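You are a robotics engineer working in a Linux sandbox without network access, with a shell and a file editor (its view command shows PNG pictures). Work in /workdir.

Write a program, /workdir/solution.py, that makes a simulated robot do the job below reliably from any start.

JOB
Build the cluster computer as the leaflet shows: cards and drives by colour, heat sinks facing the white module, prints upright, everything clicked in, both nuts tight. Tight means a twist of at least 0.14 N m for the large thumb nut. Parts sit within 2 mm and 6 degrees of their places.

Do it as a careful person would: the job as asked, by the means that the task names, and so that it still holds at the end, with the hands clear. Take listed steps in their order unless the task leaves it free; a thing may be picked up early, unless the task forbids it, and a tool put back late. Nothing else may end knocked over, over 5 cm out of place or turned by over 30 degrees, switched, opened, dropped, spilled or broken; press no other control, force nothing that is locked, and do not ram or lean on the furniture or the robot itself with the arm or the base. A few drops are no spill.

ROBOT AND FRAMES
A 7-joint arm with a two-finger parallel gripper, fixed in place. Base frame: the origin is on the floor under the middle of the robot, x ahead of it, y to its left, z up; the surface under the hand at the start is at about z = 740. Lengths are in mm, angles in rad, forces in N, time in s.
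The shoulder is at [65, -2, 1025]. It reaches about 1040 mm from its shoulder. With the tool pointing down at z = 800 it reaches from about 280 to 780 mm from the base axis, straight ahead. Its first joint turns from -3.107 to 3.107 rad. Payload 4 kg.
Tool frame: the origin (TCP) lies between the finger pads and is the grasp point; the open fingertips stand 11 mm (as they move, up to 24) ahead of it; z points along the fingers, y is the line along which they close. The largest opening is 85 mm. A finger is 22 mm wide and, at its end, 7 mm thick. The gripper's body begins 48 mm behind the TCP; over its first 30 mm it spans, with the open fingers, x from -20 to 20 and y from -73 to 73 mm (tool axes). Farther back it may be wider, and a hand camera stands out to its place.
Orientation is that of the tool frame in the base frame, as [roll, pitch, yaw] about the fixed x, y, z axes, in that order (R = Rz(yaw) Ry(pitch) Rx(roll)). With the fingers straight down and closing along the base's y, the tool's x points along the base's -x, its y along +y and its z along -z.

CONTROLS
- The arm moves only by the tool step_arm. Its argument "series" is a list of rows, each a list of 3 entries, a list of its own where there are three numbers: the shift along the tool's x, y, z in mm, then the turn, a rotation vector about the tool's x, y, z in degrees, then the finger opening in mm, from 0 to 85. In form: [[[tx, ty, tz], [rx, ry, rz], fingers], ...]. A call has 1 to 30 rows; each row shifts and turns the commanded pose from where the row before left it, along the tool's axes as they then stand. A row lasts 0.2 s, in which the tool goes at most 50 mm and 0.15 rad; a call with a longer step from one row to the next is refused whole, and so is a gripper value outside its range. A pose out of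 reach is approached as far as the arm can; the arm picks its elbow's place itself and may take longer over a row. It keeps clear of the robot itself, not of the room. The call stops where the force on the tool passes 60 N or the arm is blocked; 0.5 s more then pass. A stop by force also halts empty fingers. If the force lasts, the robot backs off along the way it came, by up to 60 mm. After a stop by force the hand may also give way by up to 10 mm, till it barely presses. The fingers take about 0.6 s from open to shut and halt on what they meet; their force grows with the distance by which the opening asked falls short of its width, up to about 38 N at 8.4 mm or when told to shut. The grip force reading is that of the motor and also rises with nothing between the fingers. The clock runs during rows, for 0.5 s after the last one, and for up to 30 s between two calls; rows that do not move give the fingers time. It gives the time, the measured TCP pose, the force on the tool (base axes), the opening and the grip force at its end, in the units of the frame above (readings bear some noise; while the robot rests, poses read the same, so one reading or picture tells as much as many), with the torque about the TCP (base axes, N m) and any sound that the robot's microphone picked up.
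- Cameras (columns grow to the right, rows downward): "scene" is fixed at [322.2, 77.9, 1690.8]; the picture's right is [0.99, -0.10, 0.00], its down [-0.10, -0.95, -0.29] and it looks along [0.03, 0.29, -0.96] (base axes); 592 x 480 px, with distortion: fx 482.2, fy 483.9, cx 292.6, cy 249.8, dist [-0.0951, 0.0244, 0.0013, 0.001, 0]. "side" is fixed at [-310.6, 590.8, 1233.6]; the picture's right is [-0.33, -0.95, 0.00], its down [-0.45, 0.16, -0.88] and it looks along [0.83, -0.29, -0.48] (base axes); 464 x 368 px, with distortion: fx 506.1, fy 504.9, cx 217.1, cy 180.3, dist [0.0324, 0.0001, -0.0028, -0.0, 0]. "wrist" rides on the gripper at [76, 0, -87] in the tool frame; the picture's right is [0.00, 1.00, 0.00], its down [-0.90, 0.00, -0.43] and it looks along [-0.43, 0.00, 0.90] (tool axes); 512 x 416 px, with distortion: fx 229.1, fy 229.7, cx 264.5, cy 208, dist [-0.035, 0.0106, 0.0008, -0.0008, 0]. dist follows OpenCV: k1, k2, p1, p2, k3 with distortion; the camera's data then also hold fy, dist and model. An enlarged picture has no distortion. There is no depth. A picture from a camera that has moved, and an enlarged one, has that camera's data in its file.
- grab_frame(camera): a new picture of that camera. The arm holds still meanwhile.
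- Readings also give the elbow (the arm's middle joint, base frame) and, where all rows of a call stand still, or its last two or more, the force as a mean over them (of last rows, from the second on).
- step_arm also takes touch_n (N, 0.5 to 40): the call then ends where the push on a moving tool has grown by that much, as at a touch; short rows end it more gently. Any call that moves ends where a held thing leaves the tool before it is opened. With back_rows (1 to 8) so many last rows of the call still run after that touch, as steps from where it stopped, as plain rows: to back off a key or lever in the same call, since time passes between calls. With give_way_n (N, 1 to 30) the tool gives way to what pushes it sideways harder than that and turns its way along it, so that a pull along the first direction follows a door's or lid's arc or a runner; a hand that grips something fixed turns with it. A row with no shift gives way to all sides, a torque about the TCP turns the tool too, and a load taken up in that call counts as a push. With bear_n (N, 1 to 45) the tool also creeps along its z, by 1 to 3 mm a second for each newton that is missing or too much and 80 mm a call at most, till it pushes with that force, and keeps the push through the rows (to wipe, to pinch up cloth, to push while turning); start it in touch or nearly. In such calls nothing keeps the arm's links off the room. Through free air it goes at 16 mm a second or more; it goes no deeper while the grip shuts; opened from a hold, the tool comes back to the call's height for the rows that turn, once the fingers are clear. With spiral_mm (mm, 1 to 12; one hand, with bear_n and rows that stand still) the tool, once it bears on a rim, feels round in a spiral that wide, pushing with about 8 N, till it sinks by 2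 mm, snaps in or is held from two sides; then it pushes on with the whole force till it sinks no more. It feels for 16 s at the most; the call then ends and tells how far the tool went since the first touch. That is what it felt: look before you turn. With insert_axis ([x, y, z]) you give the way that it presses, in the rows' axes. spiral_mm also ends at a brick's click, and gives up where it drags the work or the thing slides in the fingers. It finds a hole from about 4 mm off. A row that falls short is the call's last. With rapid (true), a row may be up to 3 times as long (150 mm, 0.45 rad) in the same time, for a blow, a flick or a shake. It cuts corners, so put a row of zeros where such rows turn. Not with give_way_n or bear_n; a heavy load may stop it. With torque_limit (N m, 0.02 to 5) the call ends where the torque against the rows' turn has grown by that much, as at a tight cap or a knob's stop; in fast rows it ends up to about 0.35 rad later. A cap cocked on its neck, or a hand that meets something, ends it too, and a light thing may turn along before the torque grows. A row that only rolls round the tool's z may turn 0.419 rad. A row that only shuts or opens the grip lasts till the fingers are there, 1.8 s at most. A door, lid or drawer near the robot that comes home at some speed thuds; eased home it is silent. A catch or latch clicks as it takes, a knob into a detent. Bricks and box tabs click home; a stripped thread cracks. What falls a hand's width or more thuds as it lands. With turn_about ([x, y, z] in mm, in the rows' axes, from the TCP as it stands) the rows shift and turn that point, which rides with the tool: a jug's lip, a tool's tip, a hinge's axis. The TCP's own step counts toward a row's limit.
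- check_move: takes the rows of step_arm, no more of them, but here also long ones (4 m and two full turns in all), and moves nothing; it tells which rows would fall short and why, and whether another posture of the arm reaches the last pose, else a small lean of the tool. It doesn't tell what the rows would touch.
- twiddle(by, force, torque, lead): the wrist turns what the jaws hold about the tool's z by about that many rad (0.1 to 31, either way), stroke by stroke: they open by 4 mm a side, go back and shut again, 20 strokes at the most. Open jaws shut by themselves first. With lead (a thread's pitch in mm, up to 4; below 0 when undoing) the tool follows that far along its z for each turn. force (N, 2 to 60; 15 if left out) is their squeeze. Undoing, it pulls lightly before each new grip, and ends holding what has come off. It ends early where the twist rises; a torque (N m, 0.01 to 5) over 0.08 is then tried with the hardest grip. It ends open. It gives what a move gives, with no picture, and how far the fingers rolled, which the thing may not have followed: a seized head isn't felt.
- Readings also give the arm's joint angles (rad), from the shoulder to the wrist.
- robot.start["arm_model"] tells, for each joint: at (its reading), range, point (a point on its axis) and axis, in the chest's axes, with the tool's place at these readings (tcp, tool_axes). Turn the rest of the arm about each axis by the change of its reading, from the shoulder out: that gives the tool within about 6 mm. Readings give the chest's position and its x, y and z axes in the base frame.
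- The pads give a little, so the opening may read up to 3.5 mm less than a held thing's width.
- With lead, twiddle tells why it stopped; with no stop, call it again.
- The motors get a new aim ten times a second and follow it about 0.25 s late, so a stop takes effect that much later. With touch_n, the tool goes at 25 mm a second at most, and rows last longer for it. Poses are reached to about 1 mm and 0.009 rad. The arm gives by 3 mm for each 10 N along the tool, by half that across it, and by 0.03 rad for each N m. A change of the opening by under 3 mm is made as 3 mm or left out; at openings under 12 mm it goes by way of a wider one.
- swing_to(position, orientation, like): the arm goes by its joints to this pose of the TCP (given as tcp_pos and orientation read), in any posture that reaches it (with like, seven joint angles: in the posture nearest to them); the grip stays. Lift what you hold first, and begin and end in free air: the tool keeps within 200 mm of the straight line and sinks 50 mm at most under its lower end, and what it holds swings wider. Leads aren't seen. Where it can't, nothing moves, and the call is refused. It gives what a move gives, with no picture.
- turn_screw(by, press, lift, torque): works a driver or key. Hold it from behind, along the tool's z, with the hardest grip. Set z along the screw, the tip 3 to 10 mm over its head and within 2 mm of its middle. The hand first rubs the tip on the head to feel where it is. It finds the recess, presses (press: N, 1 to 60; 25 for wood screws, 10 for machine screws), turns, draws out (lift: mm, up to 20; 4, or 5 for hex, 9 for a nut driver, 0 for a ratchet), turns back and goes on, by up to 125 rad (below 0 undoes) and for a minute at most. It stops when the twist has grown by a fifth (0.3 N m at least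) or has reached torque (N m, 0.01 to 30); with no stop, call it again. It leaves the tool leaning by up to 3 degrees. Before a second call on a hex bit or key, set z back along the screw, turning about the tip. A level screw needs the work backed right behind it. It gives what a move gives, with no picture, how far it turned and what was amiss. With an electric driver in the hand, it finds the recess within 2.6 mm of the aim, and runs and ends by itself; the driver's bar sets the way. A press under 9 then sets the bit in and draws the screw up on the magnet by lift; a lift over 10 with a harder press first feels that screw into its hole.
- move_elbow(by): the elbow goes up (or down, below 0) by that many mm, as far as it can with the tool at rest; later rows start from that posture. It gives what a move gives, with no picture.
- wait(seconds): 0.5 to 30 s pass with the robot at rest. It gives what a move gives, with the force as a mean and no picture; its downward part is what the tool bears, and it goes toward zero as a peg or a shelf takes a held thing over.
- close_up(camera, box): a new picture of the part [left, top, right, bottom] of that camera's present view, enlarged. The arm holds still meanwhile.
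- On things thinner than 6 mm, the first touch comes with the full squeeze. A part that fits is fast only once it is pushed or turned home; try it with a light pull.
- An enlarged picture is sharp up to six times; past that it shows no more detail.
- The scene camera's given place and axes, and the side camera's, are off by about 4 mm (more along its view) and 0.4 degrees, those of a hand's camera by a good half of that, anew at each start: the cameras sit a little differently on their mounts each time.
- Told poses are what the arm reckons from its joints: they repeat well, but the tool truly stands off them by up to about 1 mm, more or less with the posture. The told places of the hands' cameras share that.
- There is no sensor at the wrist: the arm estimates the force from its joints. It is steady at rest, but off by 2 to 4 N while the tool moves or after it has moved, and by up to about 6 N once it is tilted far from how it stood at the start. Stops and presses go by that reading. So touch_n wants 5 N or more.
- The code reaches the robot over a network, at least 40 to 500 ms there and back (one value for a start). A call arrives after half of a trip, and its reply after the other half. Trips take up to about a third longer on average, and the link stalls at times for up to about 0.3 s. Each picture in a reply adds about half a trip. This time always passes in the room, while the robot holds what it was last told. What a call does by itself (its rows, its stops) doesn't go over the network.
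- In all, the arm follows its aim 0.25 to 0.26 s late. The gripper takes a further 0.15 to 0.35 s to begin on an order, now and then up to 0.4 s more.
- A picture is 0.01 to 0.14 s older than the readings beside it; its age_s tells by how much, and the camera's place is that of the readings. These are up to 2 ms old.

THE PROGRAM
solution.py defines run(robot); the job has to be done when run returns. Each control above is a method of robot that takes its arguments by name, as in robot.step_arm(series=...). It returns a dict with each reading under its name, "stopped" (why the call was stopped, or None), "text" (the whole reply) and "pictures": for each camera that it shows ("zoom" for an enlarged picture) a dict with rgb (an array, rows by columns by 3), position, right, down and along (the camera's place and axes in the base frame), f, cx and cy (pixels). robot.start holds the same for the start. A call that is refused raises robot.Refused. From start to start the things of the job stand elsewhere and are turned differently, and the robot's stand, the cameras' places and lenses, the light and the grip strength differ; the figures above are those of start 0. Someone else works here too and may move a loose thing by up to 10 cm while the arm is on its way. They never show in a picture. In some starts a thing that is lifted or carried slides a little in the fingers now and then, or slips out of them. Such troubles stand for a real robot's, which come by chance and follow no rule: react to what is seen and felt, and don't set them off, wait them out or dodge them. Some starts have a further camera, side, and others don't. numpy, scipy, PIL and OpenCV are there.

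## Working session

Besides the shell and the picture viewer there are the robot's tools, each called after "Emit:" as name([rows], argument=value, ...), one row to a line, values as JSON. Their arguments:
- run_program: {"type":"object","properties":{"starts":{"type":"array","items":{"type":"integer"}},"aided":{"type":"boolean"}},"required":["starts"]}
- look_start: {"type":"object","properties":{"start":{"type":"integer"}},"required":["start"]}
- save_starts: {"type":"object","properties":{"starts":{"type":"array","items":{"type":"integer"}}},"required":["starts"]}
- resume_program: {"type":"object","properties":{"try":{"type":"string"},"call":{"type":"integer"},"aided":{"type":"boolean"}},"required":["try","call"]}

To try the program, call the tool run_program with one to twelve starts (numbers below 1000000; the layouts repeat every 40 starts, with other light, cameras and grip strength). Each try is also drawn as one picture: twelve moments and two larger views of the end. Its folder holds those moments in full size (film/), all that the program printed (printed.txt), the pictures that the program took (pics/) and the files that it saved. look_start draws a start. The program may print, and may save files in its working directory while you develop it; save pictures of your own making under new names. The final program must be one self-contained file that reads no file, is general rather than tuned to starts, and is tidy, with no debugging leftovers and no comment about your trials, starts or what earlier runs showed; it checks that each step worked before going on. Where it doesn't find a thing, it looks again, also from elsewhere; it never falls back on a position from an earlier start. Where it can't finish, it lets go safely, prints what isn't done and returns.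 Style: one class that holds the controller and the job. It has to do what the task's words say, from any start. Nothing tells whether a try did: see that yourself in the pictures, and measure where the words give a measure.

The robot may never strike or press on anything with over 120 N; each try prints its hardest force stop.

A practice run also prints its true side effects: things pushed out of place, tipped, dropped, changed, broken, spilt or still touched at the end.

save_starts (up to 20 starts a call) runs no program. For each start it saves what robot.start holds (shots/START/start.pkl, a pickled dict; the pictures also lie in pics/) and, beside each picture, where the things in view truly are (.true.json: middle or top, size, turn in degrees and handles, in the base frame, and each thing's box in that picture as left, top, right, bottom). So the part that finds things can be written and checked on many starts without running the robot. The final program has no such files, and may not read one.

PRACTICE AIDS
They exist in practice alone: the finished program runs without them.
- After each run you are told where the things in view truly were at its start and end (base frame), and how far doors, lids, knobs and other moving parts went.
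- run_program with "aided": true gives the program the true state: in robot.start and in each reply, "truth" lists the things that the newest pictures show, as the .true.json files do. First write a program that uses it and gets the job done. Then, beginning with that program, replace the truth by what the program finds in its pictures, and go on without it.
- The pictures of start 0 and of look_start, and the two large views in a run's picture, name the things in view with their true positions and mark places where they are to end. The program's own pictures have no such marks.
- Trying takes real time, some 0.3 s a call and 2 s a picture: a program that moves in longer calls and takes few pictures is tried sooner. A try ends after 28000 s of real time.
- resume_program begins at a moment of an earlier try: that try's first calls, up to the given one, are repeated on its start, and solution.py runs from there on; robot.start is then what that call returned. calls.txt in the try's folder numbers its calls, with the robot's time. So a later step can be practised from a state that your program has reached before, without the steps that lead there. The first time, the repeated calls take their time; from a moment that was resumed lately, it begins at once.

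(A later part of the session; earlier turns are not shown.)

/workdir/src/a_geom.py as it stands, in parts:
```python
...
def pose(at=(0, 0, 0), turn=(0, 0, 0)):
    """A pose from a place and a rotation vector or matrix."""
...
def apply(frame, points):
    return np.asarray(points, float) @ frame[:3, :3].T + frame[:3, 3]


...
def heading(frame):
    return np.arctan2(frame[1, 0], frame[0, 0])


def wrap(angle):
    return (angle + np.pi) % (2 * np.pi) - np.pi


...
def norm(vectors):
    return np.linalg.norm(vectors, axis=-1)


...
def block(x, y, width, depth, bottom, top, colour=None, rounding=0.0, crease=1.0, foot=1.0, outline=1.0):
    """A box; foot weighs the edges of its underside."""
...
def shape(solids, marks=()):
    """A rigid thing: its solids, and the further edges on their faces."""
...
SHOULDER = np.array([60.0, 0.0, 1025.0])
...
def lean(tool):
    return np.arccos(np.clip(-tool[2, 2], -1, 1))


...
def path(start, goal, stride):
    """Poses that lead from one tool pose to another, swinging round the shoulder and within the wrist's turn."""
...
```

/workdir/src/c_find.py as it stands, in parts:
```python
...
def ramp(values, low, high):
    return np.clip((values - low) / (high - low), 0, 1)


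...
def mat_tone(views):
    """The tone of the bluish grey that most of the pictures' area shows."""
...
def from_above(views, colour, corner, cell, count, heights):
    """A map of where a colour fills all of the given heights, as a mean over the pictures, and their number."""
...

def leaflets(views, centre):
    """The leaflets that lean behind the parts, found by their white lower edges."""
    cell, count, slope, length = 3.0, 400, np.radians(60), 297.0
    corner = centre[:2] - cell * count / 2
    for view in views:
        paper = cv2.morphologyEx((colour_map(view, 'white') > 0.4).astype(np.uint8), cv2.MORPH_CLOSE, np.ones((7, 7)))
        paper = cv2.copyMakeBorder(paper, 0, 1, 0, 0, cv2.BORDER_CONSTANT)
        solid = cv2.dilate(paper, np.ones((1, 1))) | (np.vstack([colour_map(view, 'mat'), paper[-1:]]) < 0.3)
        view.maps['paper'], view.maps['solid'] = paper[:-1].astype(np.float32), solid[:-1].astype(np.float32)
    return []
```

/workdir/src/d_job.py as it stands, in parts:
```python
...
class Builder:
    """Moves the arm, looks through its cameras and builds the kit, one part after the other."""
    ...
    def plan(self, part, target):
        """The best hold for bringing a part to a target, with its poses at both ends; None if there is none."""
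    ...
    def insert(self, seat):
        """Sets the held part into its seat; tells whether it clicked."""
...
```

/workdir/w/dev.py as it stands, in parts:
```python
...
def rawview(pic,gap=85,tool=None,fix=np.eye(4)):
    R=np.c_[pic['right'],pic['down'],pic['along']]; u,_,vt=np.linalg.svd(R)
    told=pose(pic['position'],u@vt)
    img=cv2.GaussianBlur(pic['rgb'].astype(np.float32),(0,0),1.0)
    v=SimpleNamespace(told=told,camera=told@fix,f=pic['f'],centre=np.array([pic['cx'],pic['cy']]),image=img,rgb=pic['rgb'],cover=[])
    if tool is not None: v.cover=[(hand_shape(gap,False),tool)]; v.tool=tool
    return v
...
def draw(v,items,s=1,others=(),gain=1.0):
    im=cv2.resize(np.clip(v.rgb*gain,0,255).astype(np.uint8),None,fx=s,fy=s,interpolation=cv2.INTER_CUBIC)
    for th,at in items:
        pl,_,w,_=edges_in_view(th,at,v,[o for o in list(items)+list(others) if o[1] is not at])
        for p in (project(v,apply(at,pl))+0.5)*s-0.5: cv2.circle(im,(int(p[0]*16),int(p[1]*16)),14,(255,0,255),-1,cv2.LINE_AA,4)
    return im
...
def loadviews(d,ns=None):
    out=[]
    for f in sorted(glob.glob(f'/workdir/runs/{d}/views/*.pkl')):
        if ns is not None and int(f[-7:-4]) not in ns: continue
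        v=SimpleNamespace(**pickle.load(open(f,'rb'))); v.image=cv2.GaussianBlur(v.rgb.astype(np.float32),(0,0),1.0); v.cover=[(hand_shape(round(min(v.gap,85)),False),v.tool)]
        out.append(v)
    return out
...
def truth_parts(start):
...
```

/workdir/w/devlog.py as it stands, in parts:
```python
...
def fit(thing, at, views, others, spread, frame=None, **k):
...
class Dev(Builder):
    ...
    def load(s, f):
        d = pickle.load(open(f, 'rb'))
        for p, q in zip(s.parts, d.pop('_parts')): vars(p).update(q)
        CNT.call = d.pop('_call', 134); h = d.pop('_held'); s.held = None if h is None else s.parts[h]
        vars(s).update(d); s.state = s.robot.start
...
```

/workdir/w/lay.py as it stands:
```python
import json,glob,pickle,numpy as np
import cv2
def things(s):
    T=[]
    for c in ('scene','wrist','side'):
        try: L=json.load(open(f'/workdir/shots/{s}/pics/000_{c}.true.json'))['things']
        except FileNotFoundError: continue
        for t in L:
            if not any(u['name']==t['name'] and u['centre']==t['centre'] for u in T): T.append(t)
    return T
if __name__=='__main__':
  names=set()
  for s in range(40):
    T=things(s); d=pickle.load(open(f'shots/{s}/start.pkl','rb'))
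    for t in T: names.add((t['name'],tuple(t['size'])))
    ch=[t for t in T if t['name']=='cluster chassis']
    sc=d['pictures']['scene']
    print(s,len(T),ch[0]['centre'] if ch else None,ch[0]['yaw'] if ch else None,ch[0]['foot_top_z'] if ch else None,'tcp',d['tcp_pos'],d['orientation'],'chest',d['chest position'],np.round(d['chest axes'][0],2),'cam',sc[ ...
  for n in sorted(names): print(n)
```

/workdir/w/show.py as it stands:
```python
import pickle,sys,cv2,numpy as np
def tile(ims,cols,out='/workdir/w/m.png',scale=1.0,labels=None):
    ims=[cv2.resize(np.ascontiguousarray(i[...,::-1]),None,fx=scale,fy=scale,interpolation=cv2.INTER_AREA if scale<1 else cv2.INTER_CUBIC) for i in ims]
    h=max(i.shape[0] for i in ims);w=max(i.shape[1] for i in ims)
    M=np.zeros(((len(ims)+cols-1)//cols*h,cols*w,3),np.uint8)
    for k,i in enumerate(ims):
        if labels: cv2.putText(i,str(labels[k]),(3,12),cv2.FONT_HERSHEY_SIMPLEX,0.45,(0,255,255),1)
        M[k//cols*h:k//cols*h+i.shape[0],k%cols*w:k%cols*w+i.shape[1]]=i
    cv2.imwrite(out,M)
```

View /workdir/w/m.png

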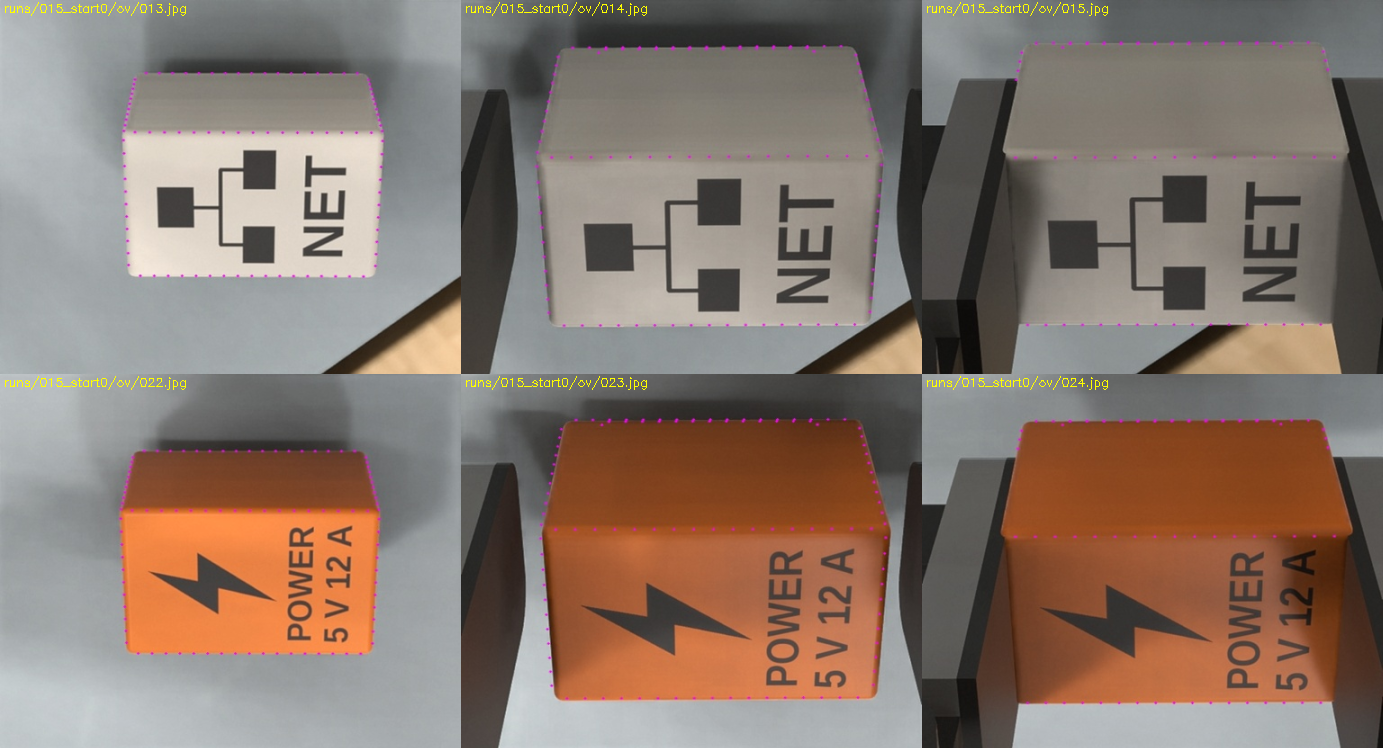

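```bash
cd /workdir; cat > w/tp.py <<'E'
exec(open('/workdir/w/dev.py').read()); exec(open('/workdir/src/d_job.py').read())
import time
for s in range(40):
    d=pickle.load(open(f'/workdir/shots/{s}/start.pkl','rb')); b=Builder(SimpleNamespace(start=d)); ch,P=truth_parts(s); b.chassis=ch; b.parts=P; out=[]
    for p in P:
        if p.at is None: continue
        if p.kind=='backplane' and p.tilt>3: out.append(f'bp tilt {p.tilt}')
        r=b.plan(p,ch@p.seat); o=p.at[:3,3]-SHOULDER
        if r is None: out.append(f'{p.name} NONE r={norm(o[:2]):.0f} yaw-bearing={np.degrees(wrap(heading(p.at)-np.arctan2(o[1],o[0]))):.0f} at {apply(inv(ch),p.at[:3,3])[:2].round()}')
        elif r.hold.cost>0: out.append(f'{p.name} c{r.hold.cost:.1f} lean{np.degrees(lean(r.source@r.hold.tool)):.0f}')
        p.at=ch@p.seat
    o=ch[:3,3]-SHOULDER; print(s,f'ch r={norm(o[:2]):.0f} rel={np.degrees(wrap(heading(ch)+np.pi/2-np.arctan2(o[1],o[0]))):.0f}',' | '.join(out),flush=True)
E
time python3 w/tp.py
```

```text
0 ch r=507 rel=6 
1 ch r=467 rel=-1 
2 ch r=512 rel=-24 guide c1.6 lean20
3 ch r=579 rel=-4 bp tilt 6 | backplane c1.2 lean0 | guide c0.5 lean0 | guide c0.8 lean10 | pillar c0.3 lean10 | pillar c0.3 lean10
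4 ch r=518 rel=-9 
5 ch r=477 rel=-13 bp tilt 8
6 ch r=477 rel=-21 
7 ch r=508 rel=-2 bp tilt 7 | guide c0.9 lean0
8 ch r=467 rel=-1 guide c0.5 lean0
9 ch r=583 rel=-16 guide c0.3 lean10 | guide NONE r=814 yaw-bearing=76 at [-210.  164.] | fan c0.3 lean10 | pillar c0.3 lean10 | pillar c0.7 lean20
10 ch r=457 rel=-4 bp tilt 7
11 ch r=508 rel=-23 bp tilt 13
12 ch r=515 rel=-20 
13 ch r=587 rel=5 bp tilt 5 | guide c0.3 lean10 | fan c0.3 lean10
14 ch r=573 rel=-18 bp tilt 14 | backplane NONE r=750 yaw-bearing=-35 at [-329.    7.] | guide c1.9 lean30 | guide c0.5 lean0 | pillar c0.3 lean10 | pillar c0.3 lean10
15 ch r=423 rel=-15 bp tilt 5
16 ch r=458 rel=-4 guide c0.5 lean0 | guide c0.5 lean0
17 ch r=538 rel=-15 bp tilt 7 | pillar c0.3 lean10
18 ch r=526 rel=-17 guide c0.5 lean0 | guide c1.1 lean20 | pillar c0.3 lean10 | pillar c0.3 lean10
19 ch r=510 rel=-16 bp tilt 11 | guide c0.7 lean20
20 ch r=570 rel=-15 bp tilt 5 | guide c1.1 lean20 | guide c1.0 lean30
21 ch r=505 rel=-20 bp tilt 19 | guide c0.5 lean0 | guide NONE r=790 yaw-bearing=-107 at [-188.  229.]
22 ch r=401 rel=5 bp tilt 7
23 ch r=564 rel=-11 guide c1.2 lean10
24 ch r=536 rel=-13 guide c0.9 lean0
25 ch r=546 rel=-8 bp tilt 7 | guide c0.8 lean10
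26 ch r=481 rel=-13 
27 ch r=495 rel=-12 
28 ch r=538 rel=166 bp tilt 6 | guide c0.9 lean0 | guide c0.9 lean0
29 ch r=418 rel=-1 bp tilt 5
30 ch r=406 rel=-10 backplane c1.2 lean0 | guide c0.9 lean0
31 ch r=536 rel=-10 guide c0.9 lean0
32 ch r=571 rel=-6 fan NONE r=745 yaw-bearing=24 at [ 75. 177.]
33 ch r=525 rel=-10 bp tilt 6 | backplane c0.2 lean0 | guide c0.7 lean20
34 ch r=492 rel=-20 bp tilt 7
35 ch r=523 rel=-17 guide c0.5 lean0
36 ch r=400 rel=-5 
37 ch r=504 rel=-3 bp tilt 7 | guide c0.3 lean10
38 ch r=485 rel=-3 bp tilt 8 | backplane c0.2 lean0
39 ch r=584 rel=-20 bp tilt 6 | guide c1.1 lean20 | guide c1.1 lean20 | pillar c0.3 lean10
real	2m31.035s
user	2m27.858s
sys	0m0.148s
```

```bash
cd /workdir; python3 - <<'E'
import pickle,sys; sys.path.insert(0,'w')
from show import tile
S=(2,14,33,36,21,9)
tile([pickle.load(open(f'shots/{s}/start.pkl','rb'))['pictures']['scene']['rgb'] for s in S],3,out='w/m.png',labels=S,scale=0.85)
E
```

```text
(no output)
```

View /workdir/w/m.png

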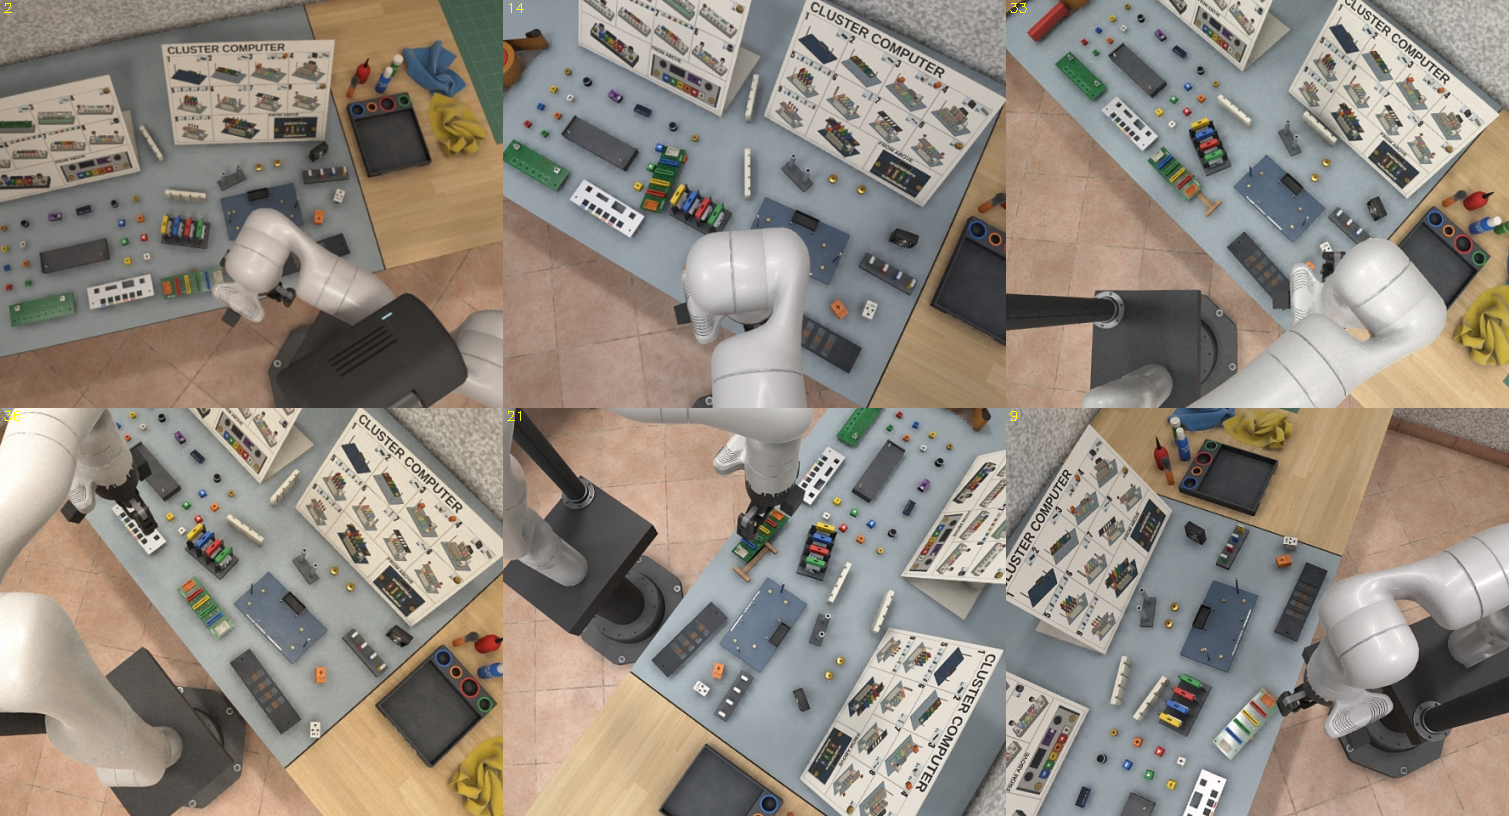

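```bash
cd /workdir; python3 - <<'E'
s=open('src/c_find.py').read()
a=s.index('def leaflets(')
s=s[:a]+'''def leaflets(views, centre):
    """The leaflets that lean behind the parts, as placed shapes; they are searched as sloping sheets of white."""
    cell, count, slope, width = 6.0, 260, np.radians(60), 420.0
    sheet = shape([block(0, 148.5, width, 297, -3, 0, crease=0, foot=0)])
    corner, heights = centre[:2] - cell * count / 2, (0, 8, 30, 70, 130, 200)
    maps = [from_above(views, 'white', corner, cell, count, [centre[2] + height])[0] for height in heights]
    steps = cell * np.arange(-45, 46)
    grid = np.stack(np.meshgrid(steps, steps), -1)
    best, best_yaw = np.zeros((2, count, count), np.float32)
    for yaw in np.arctan2(*(centre - SHOULDER)[1::-1]) - np.pi / 2 + np.arange(-1.0, 1.0, 0.04):
        along, back = np.moveaxis(grid @ pose(turn=yaw * Z)[:2, :2], -1, 0)
        inner, outer = abs(along) < width / 2, abs(abs(along) - width / 2 - 18) < 15
        score = 0.0
        for height, white in zip(heights, maps):
            row = ramp(abs(back - (height / np.tan(slope) if height else -12)), 8, 0)
            kernel = row * inner / (row * inner).sum()
            score += cv2.filter2D(white, -1, kernel - 0.5 * row * outer / (row * outer).sum() if height else -3 * kernel)
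        best_yaw[score > best], best = yaw, np.maximum(best, score)
    found = []
    while best.max() > 1.0 and len(found) < 2:
        peak = np.unravel_index(best.argmax(), best.shape)
        foot = pose(np.r_[corner + cell * np.array(peak[::-1]), centre[2]], float(best_yaw[peak]) * Z)
        found.append((sheet, fit(sheet, foot @ pose(turn=slope * X), views, (), (10, 10, 2, 0.01, 1e-3, 0.04), foot,
                                 (10, 5, 2.5, 1.2)).at))
        cv2.circle(best, (int(peak[1]), int(peak[0])), int(width / cell), 0, -1)
    return found
'''
open('src/c_find.py','w').write(s)
E
cat >> w/dev.py <<'E'
def prep(V):
    m=mat_tone(V)
    for v in V: v.maps={}; v.mat=m
    return m
def sceneview(d):
    p=pickle.load(open(f'/workdir/runs/{d}/scene0.pkl','rb')); p=p.get('pictures',{'zoom':p})['zoom']; v=rawview(p); prep([v]); return v
E
cat > w/tl.py <<'E'
exec(open('/workdir/w/dev.py').read())
import time; ims=[]
for s in (0,2,5,9,14,15):
    d=f'011_start{s}'; V=loadviews(d,range(7,15)); prep(V); ch=V[0].chassis; S=sceneview(d); t0=time.time()
    L=leaflets(V+[S],apply(ch,(0,20,0)))
    print(s,[(apply(inv(ch),at[:3,3]).round(),np.degrees(wrap(heading(at)-heading(ch))).round(1),np.degrees(np.arccos(at[2,2])).round(1)) for _,at in L],round(time.time()-t0,1))
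    ims+=[cv2.resize(draw(v,L),(400,325),interpolation=cv2.INTER_AREA) for v in (S,V[2],V[3],V[5])]
tile(ims,4)
E
python3 w/tl.py
```

```text
0 [(array([ 84., 227.,   1.]), np.float64(-5.6), np.float64(60.2)), (array([-136., -625.,    0.]), np.float64(31.3), np.float64(60.0))] 2.4
2 [(array([-512.,  206.,    0.]), np.float64(-0.2), np.float64(60.0)), (array([  4., 216.,   3.]), np.float64(-11.5), np.float64(60.4))] 2.4
5 [(array([-23., 229.,  -1.]), np.float64(-1.5), np.float64(59.7)), (array([ 96., 648.,   0.]), np.float64(6.2), np.float64(60.0))] 2.4
9 [(array([ 44., 250.,  -1.]), np.float64(2.2), np.float64(60.0)), (array([ 279., -652.,   -0.]), np.float64(8.0), np.float64(60.0))] 2.2
14 [(array([ 20., 226.,   2.]), np.float64(-6.9), np.float64(60.0)), (array([-492.,  220.,   -0.]), np.float64(-3.8), np.float64(60.0))] 2.4
15 [(array([ 343., -626.,    0.]), np.float64(9.6), np.float64(60.0)), (array([-494.,  214.,    0.]), np.float64(-0.6), np.float64(60.0))] 2.3
```

View /workdir/w/m.png

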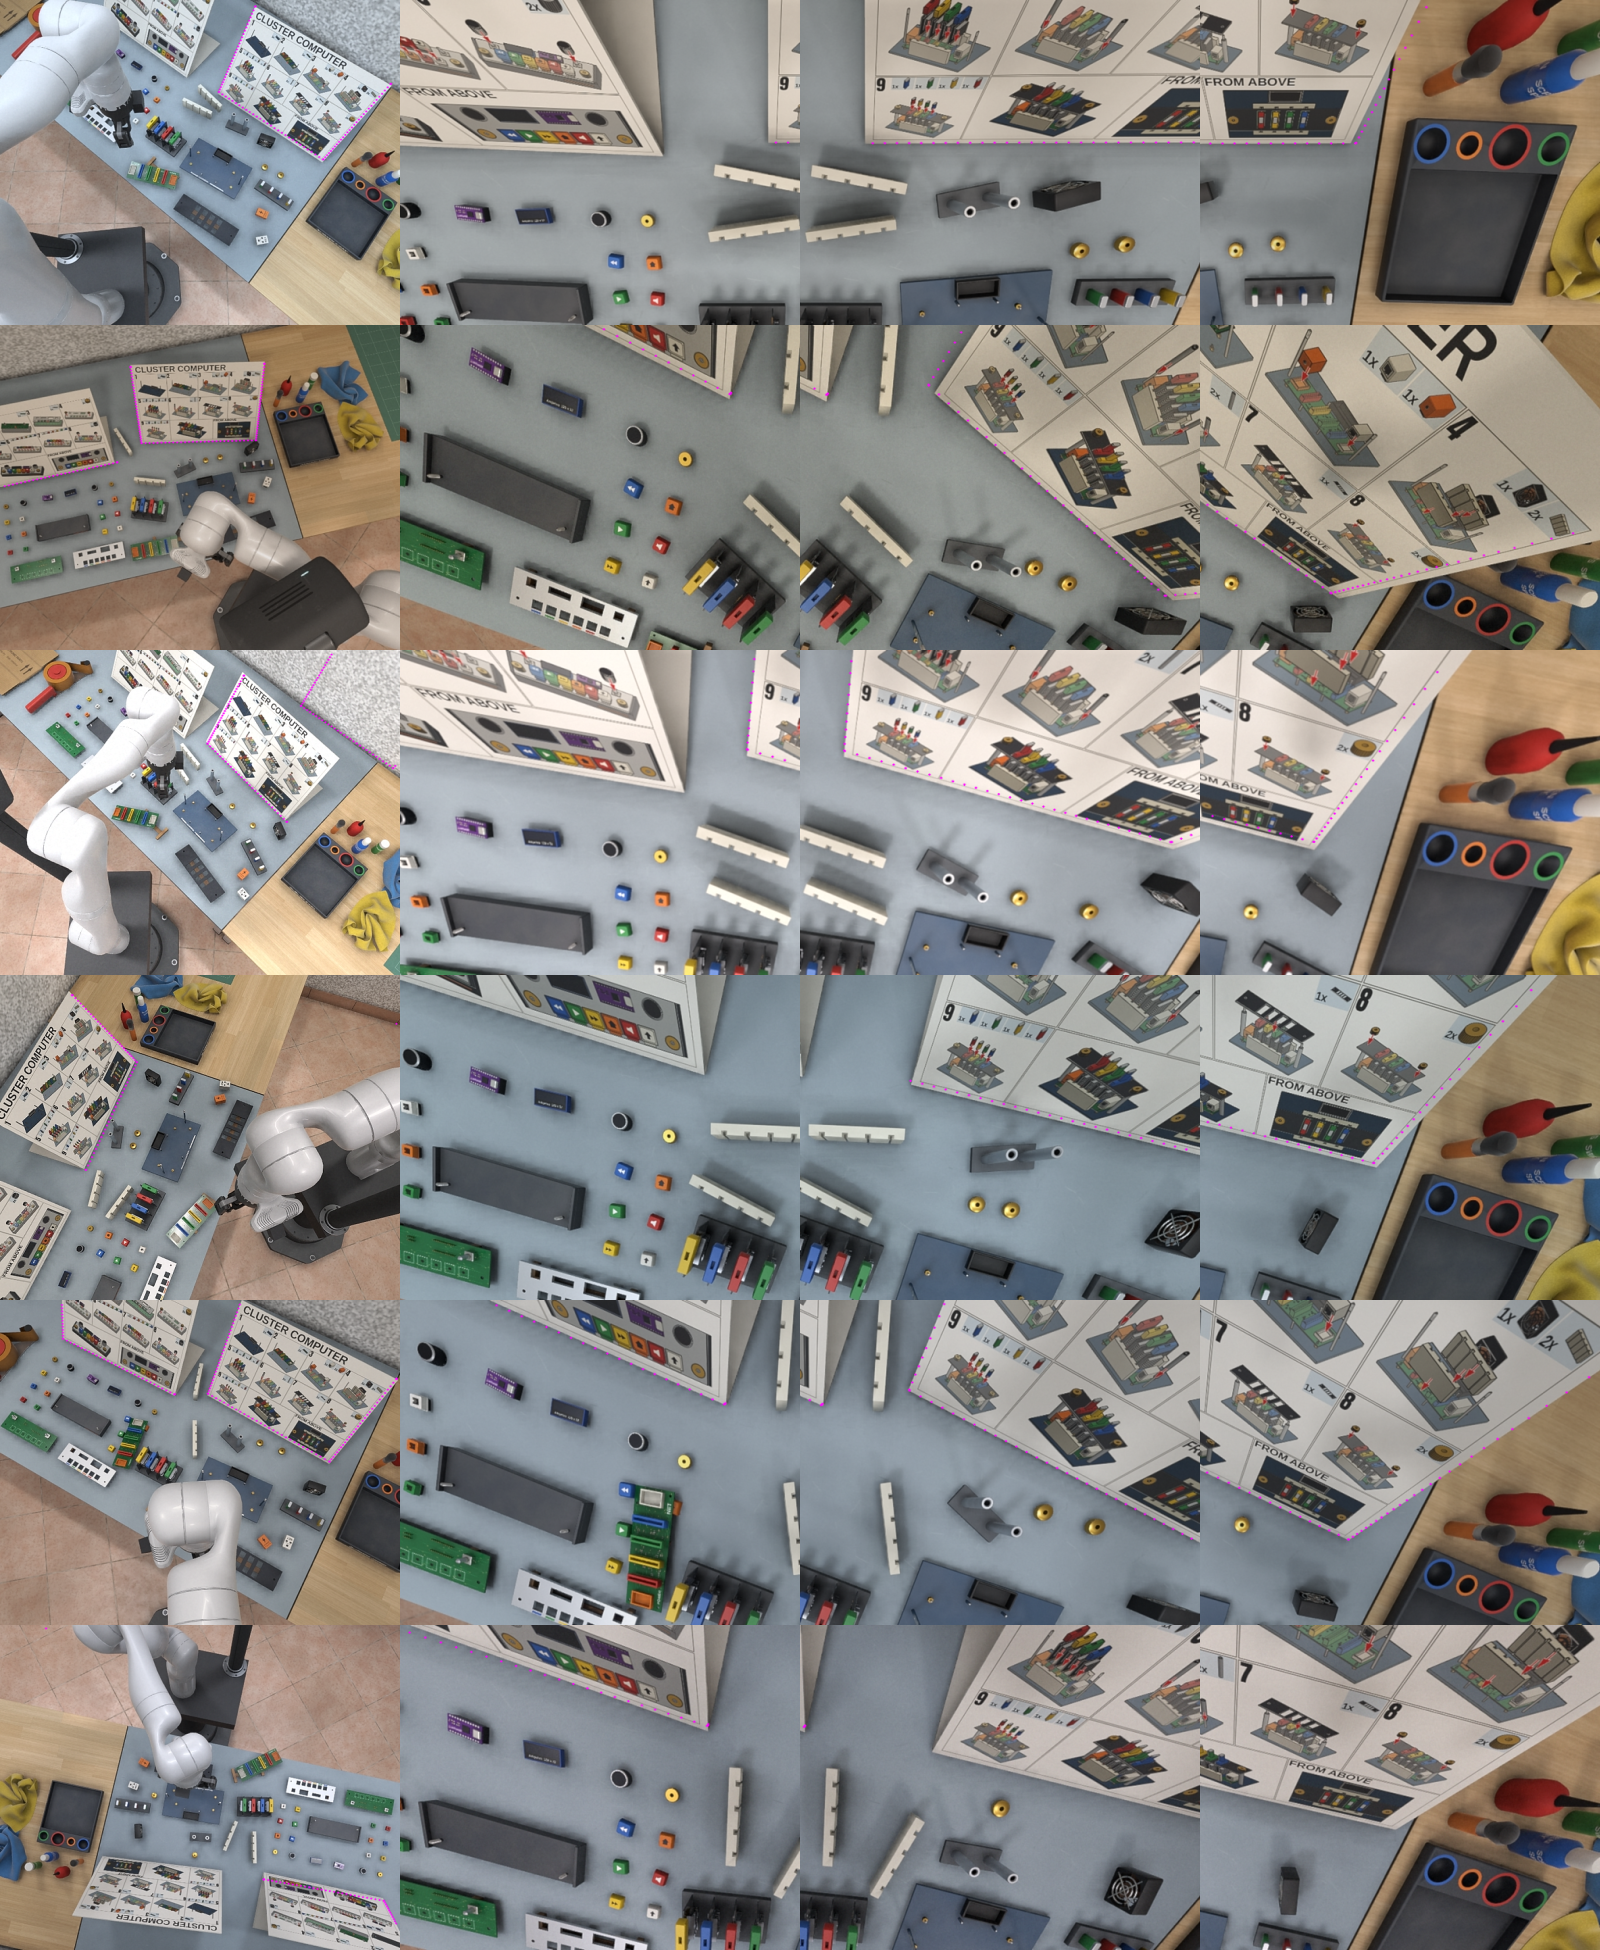

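```bash
cd /workdir; python3 - <<'E'
s=open('src/c_find.py').read()
a=s.index("    found = []\n    while best.max()")
s=s[:a]+'''    best[norm(corner + cell * np.moveaxis(np.mgrid[:count, :count][::-1], 0, -1) - SHOULDER[:2]) < 500] = 0
    found = []
    for _ in range(5):
        peak = np.unravel_index(best.argmax(), best.shape)
        foot = pose(np.r_[corner + cell * np.array(peak[::-1]), centre[2]], float(best_yaw[peak]) * Z)
        placed = fit(sheet, foot @ pose(turn=slope * X), views, (), (10, 10, 2, 0.01, 1e-3, 0.04), foot, (10, 5, 2.5, 1.2))
        print(round(best.max(),2),round(placed.support,2),end='; ')
        if best.max() > 0.8 and placed.support > 0.4:
            found.append((sheet, placed.at))
        cv2.circle(best, (int(peak[1]), int(peak[0])), int(0.8 * width / cell), 0, -1)
    return found
'''
open('src/c_find.py','w').write(s)
E
python3 w/tl.py | sed 's/np.float64//g; s/array//g'
```

```text
3.58 0.65; 2.66 0.21; 2.13 0.4; 1.32 0.23; 1.16 0.27; 0 [(([ 84., 227.,   1.]), (-5.6), (60.2)), (([-421.,  272.,   -0.]), (-10.6), (60.0))] 2.3
3.72 0.76; 3.63 0.74; 2.25 0.58; 1.56 0.41; 1.51 0.63; 2 [(([-512.,  206.,    0.]), (-0.2), (60.0)), (([  4., 216.,   3.]), (-11.5), (60.4)), (([-346.,  649.,    0.]), (0.4), (60.0)), (([344., 260.,  -0.]), (36.2), (60.0)), (([ 42., 641.,   0.]), (2.6), (60.0))] 2.2
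3.55 0.63; 3.08 0.58; 2.49 0.57; 2.11 0.57; 1.35 0.29; 5 [(([-23., 229.,  -1.]), (-1.5), (59.7)), (([ 96., 648.,   0.]), (6.2), (60.0)), (([-522.,  171.,    0.]), (3.3), (60.0)), (([-247.,  624.,    0.]), (0.8), (60.0))] 2.1
3.24 0.69; 3.09 0.59; 1.97 0.34; 1.1 0.38; 0.7 0.43; 9 [(([ 44., 250.,  -1.]), (2.2), (60.0)), (([344., 425.,   0.]), (61.6), (60.0))] 2.1
3.81 0.66; 3.32 0.71; 2.42 0.71; 2.06 0.49; 0.43 0.59; 14 [(([ 20., 226.,   2.]), (-6.9), (60.0)), (([-492.,  220.,   -0.]), (-3.8), (60.0)), (([102., 601.,  -0.]), (-4.6), (60.0)), (([332., 357.,   0.]), (53.6), (60.0))] 2.2
3.45 0.59; 3.12 0.69; 1.38 0.34; 1.04 0.28; 0.75 0.38; 15 [(([-494.,  214.,    0.]), (-0.6), (60.0)), (([ 70., 235.,   1.]), (2.6), (60.3))] 2.0
```

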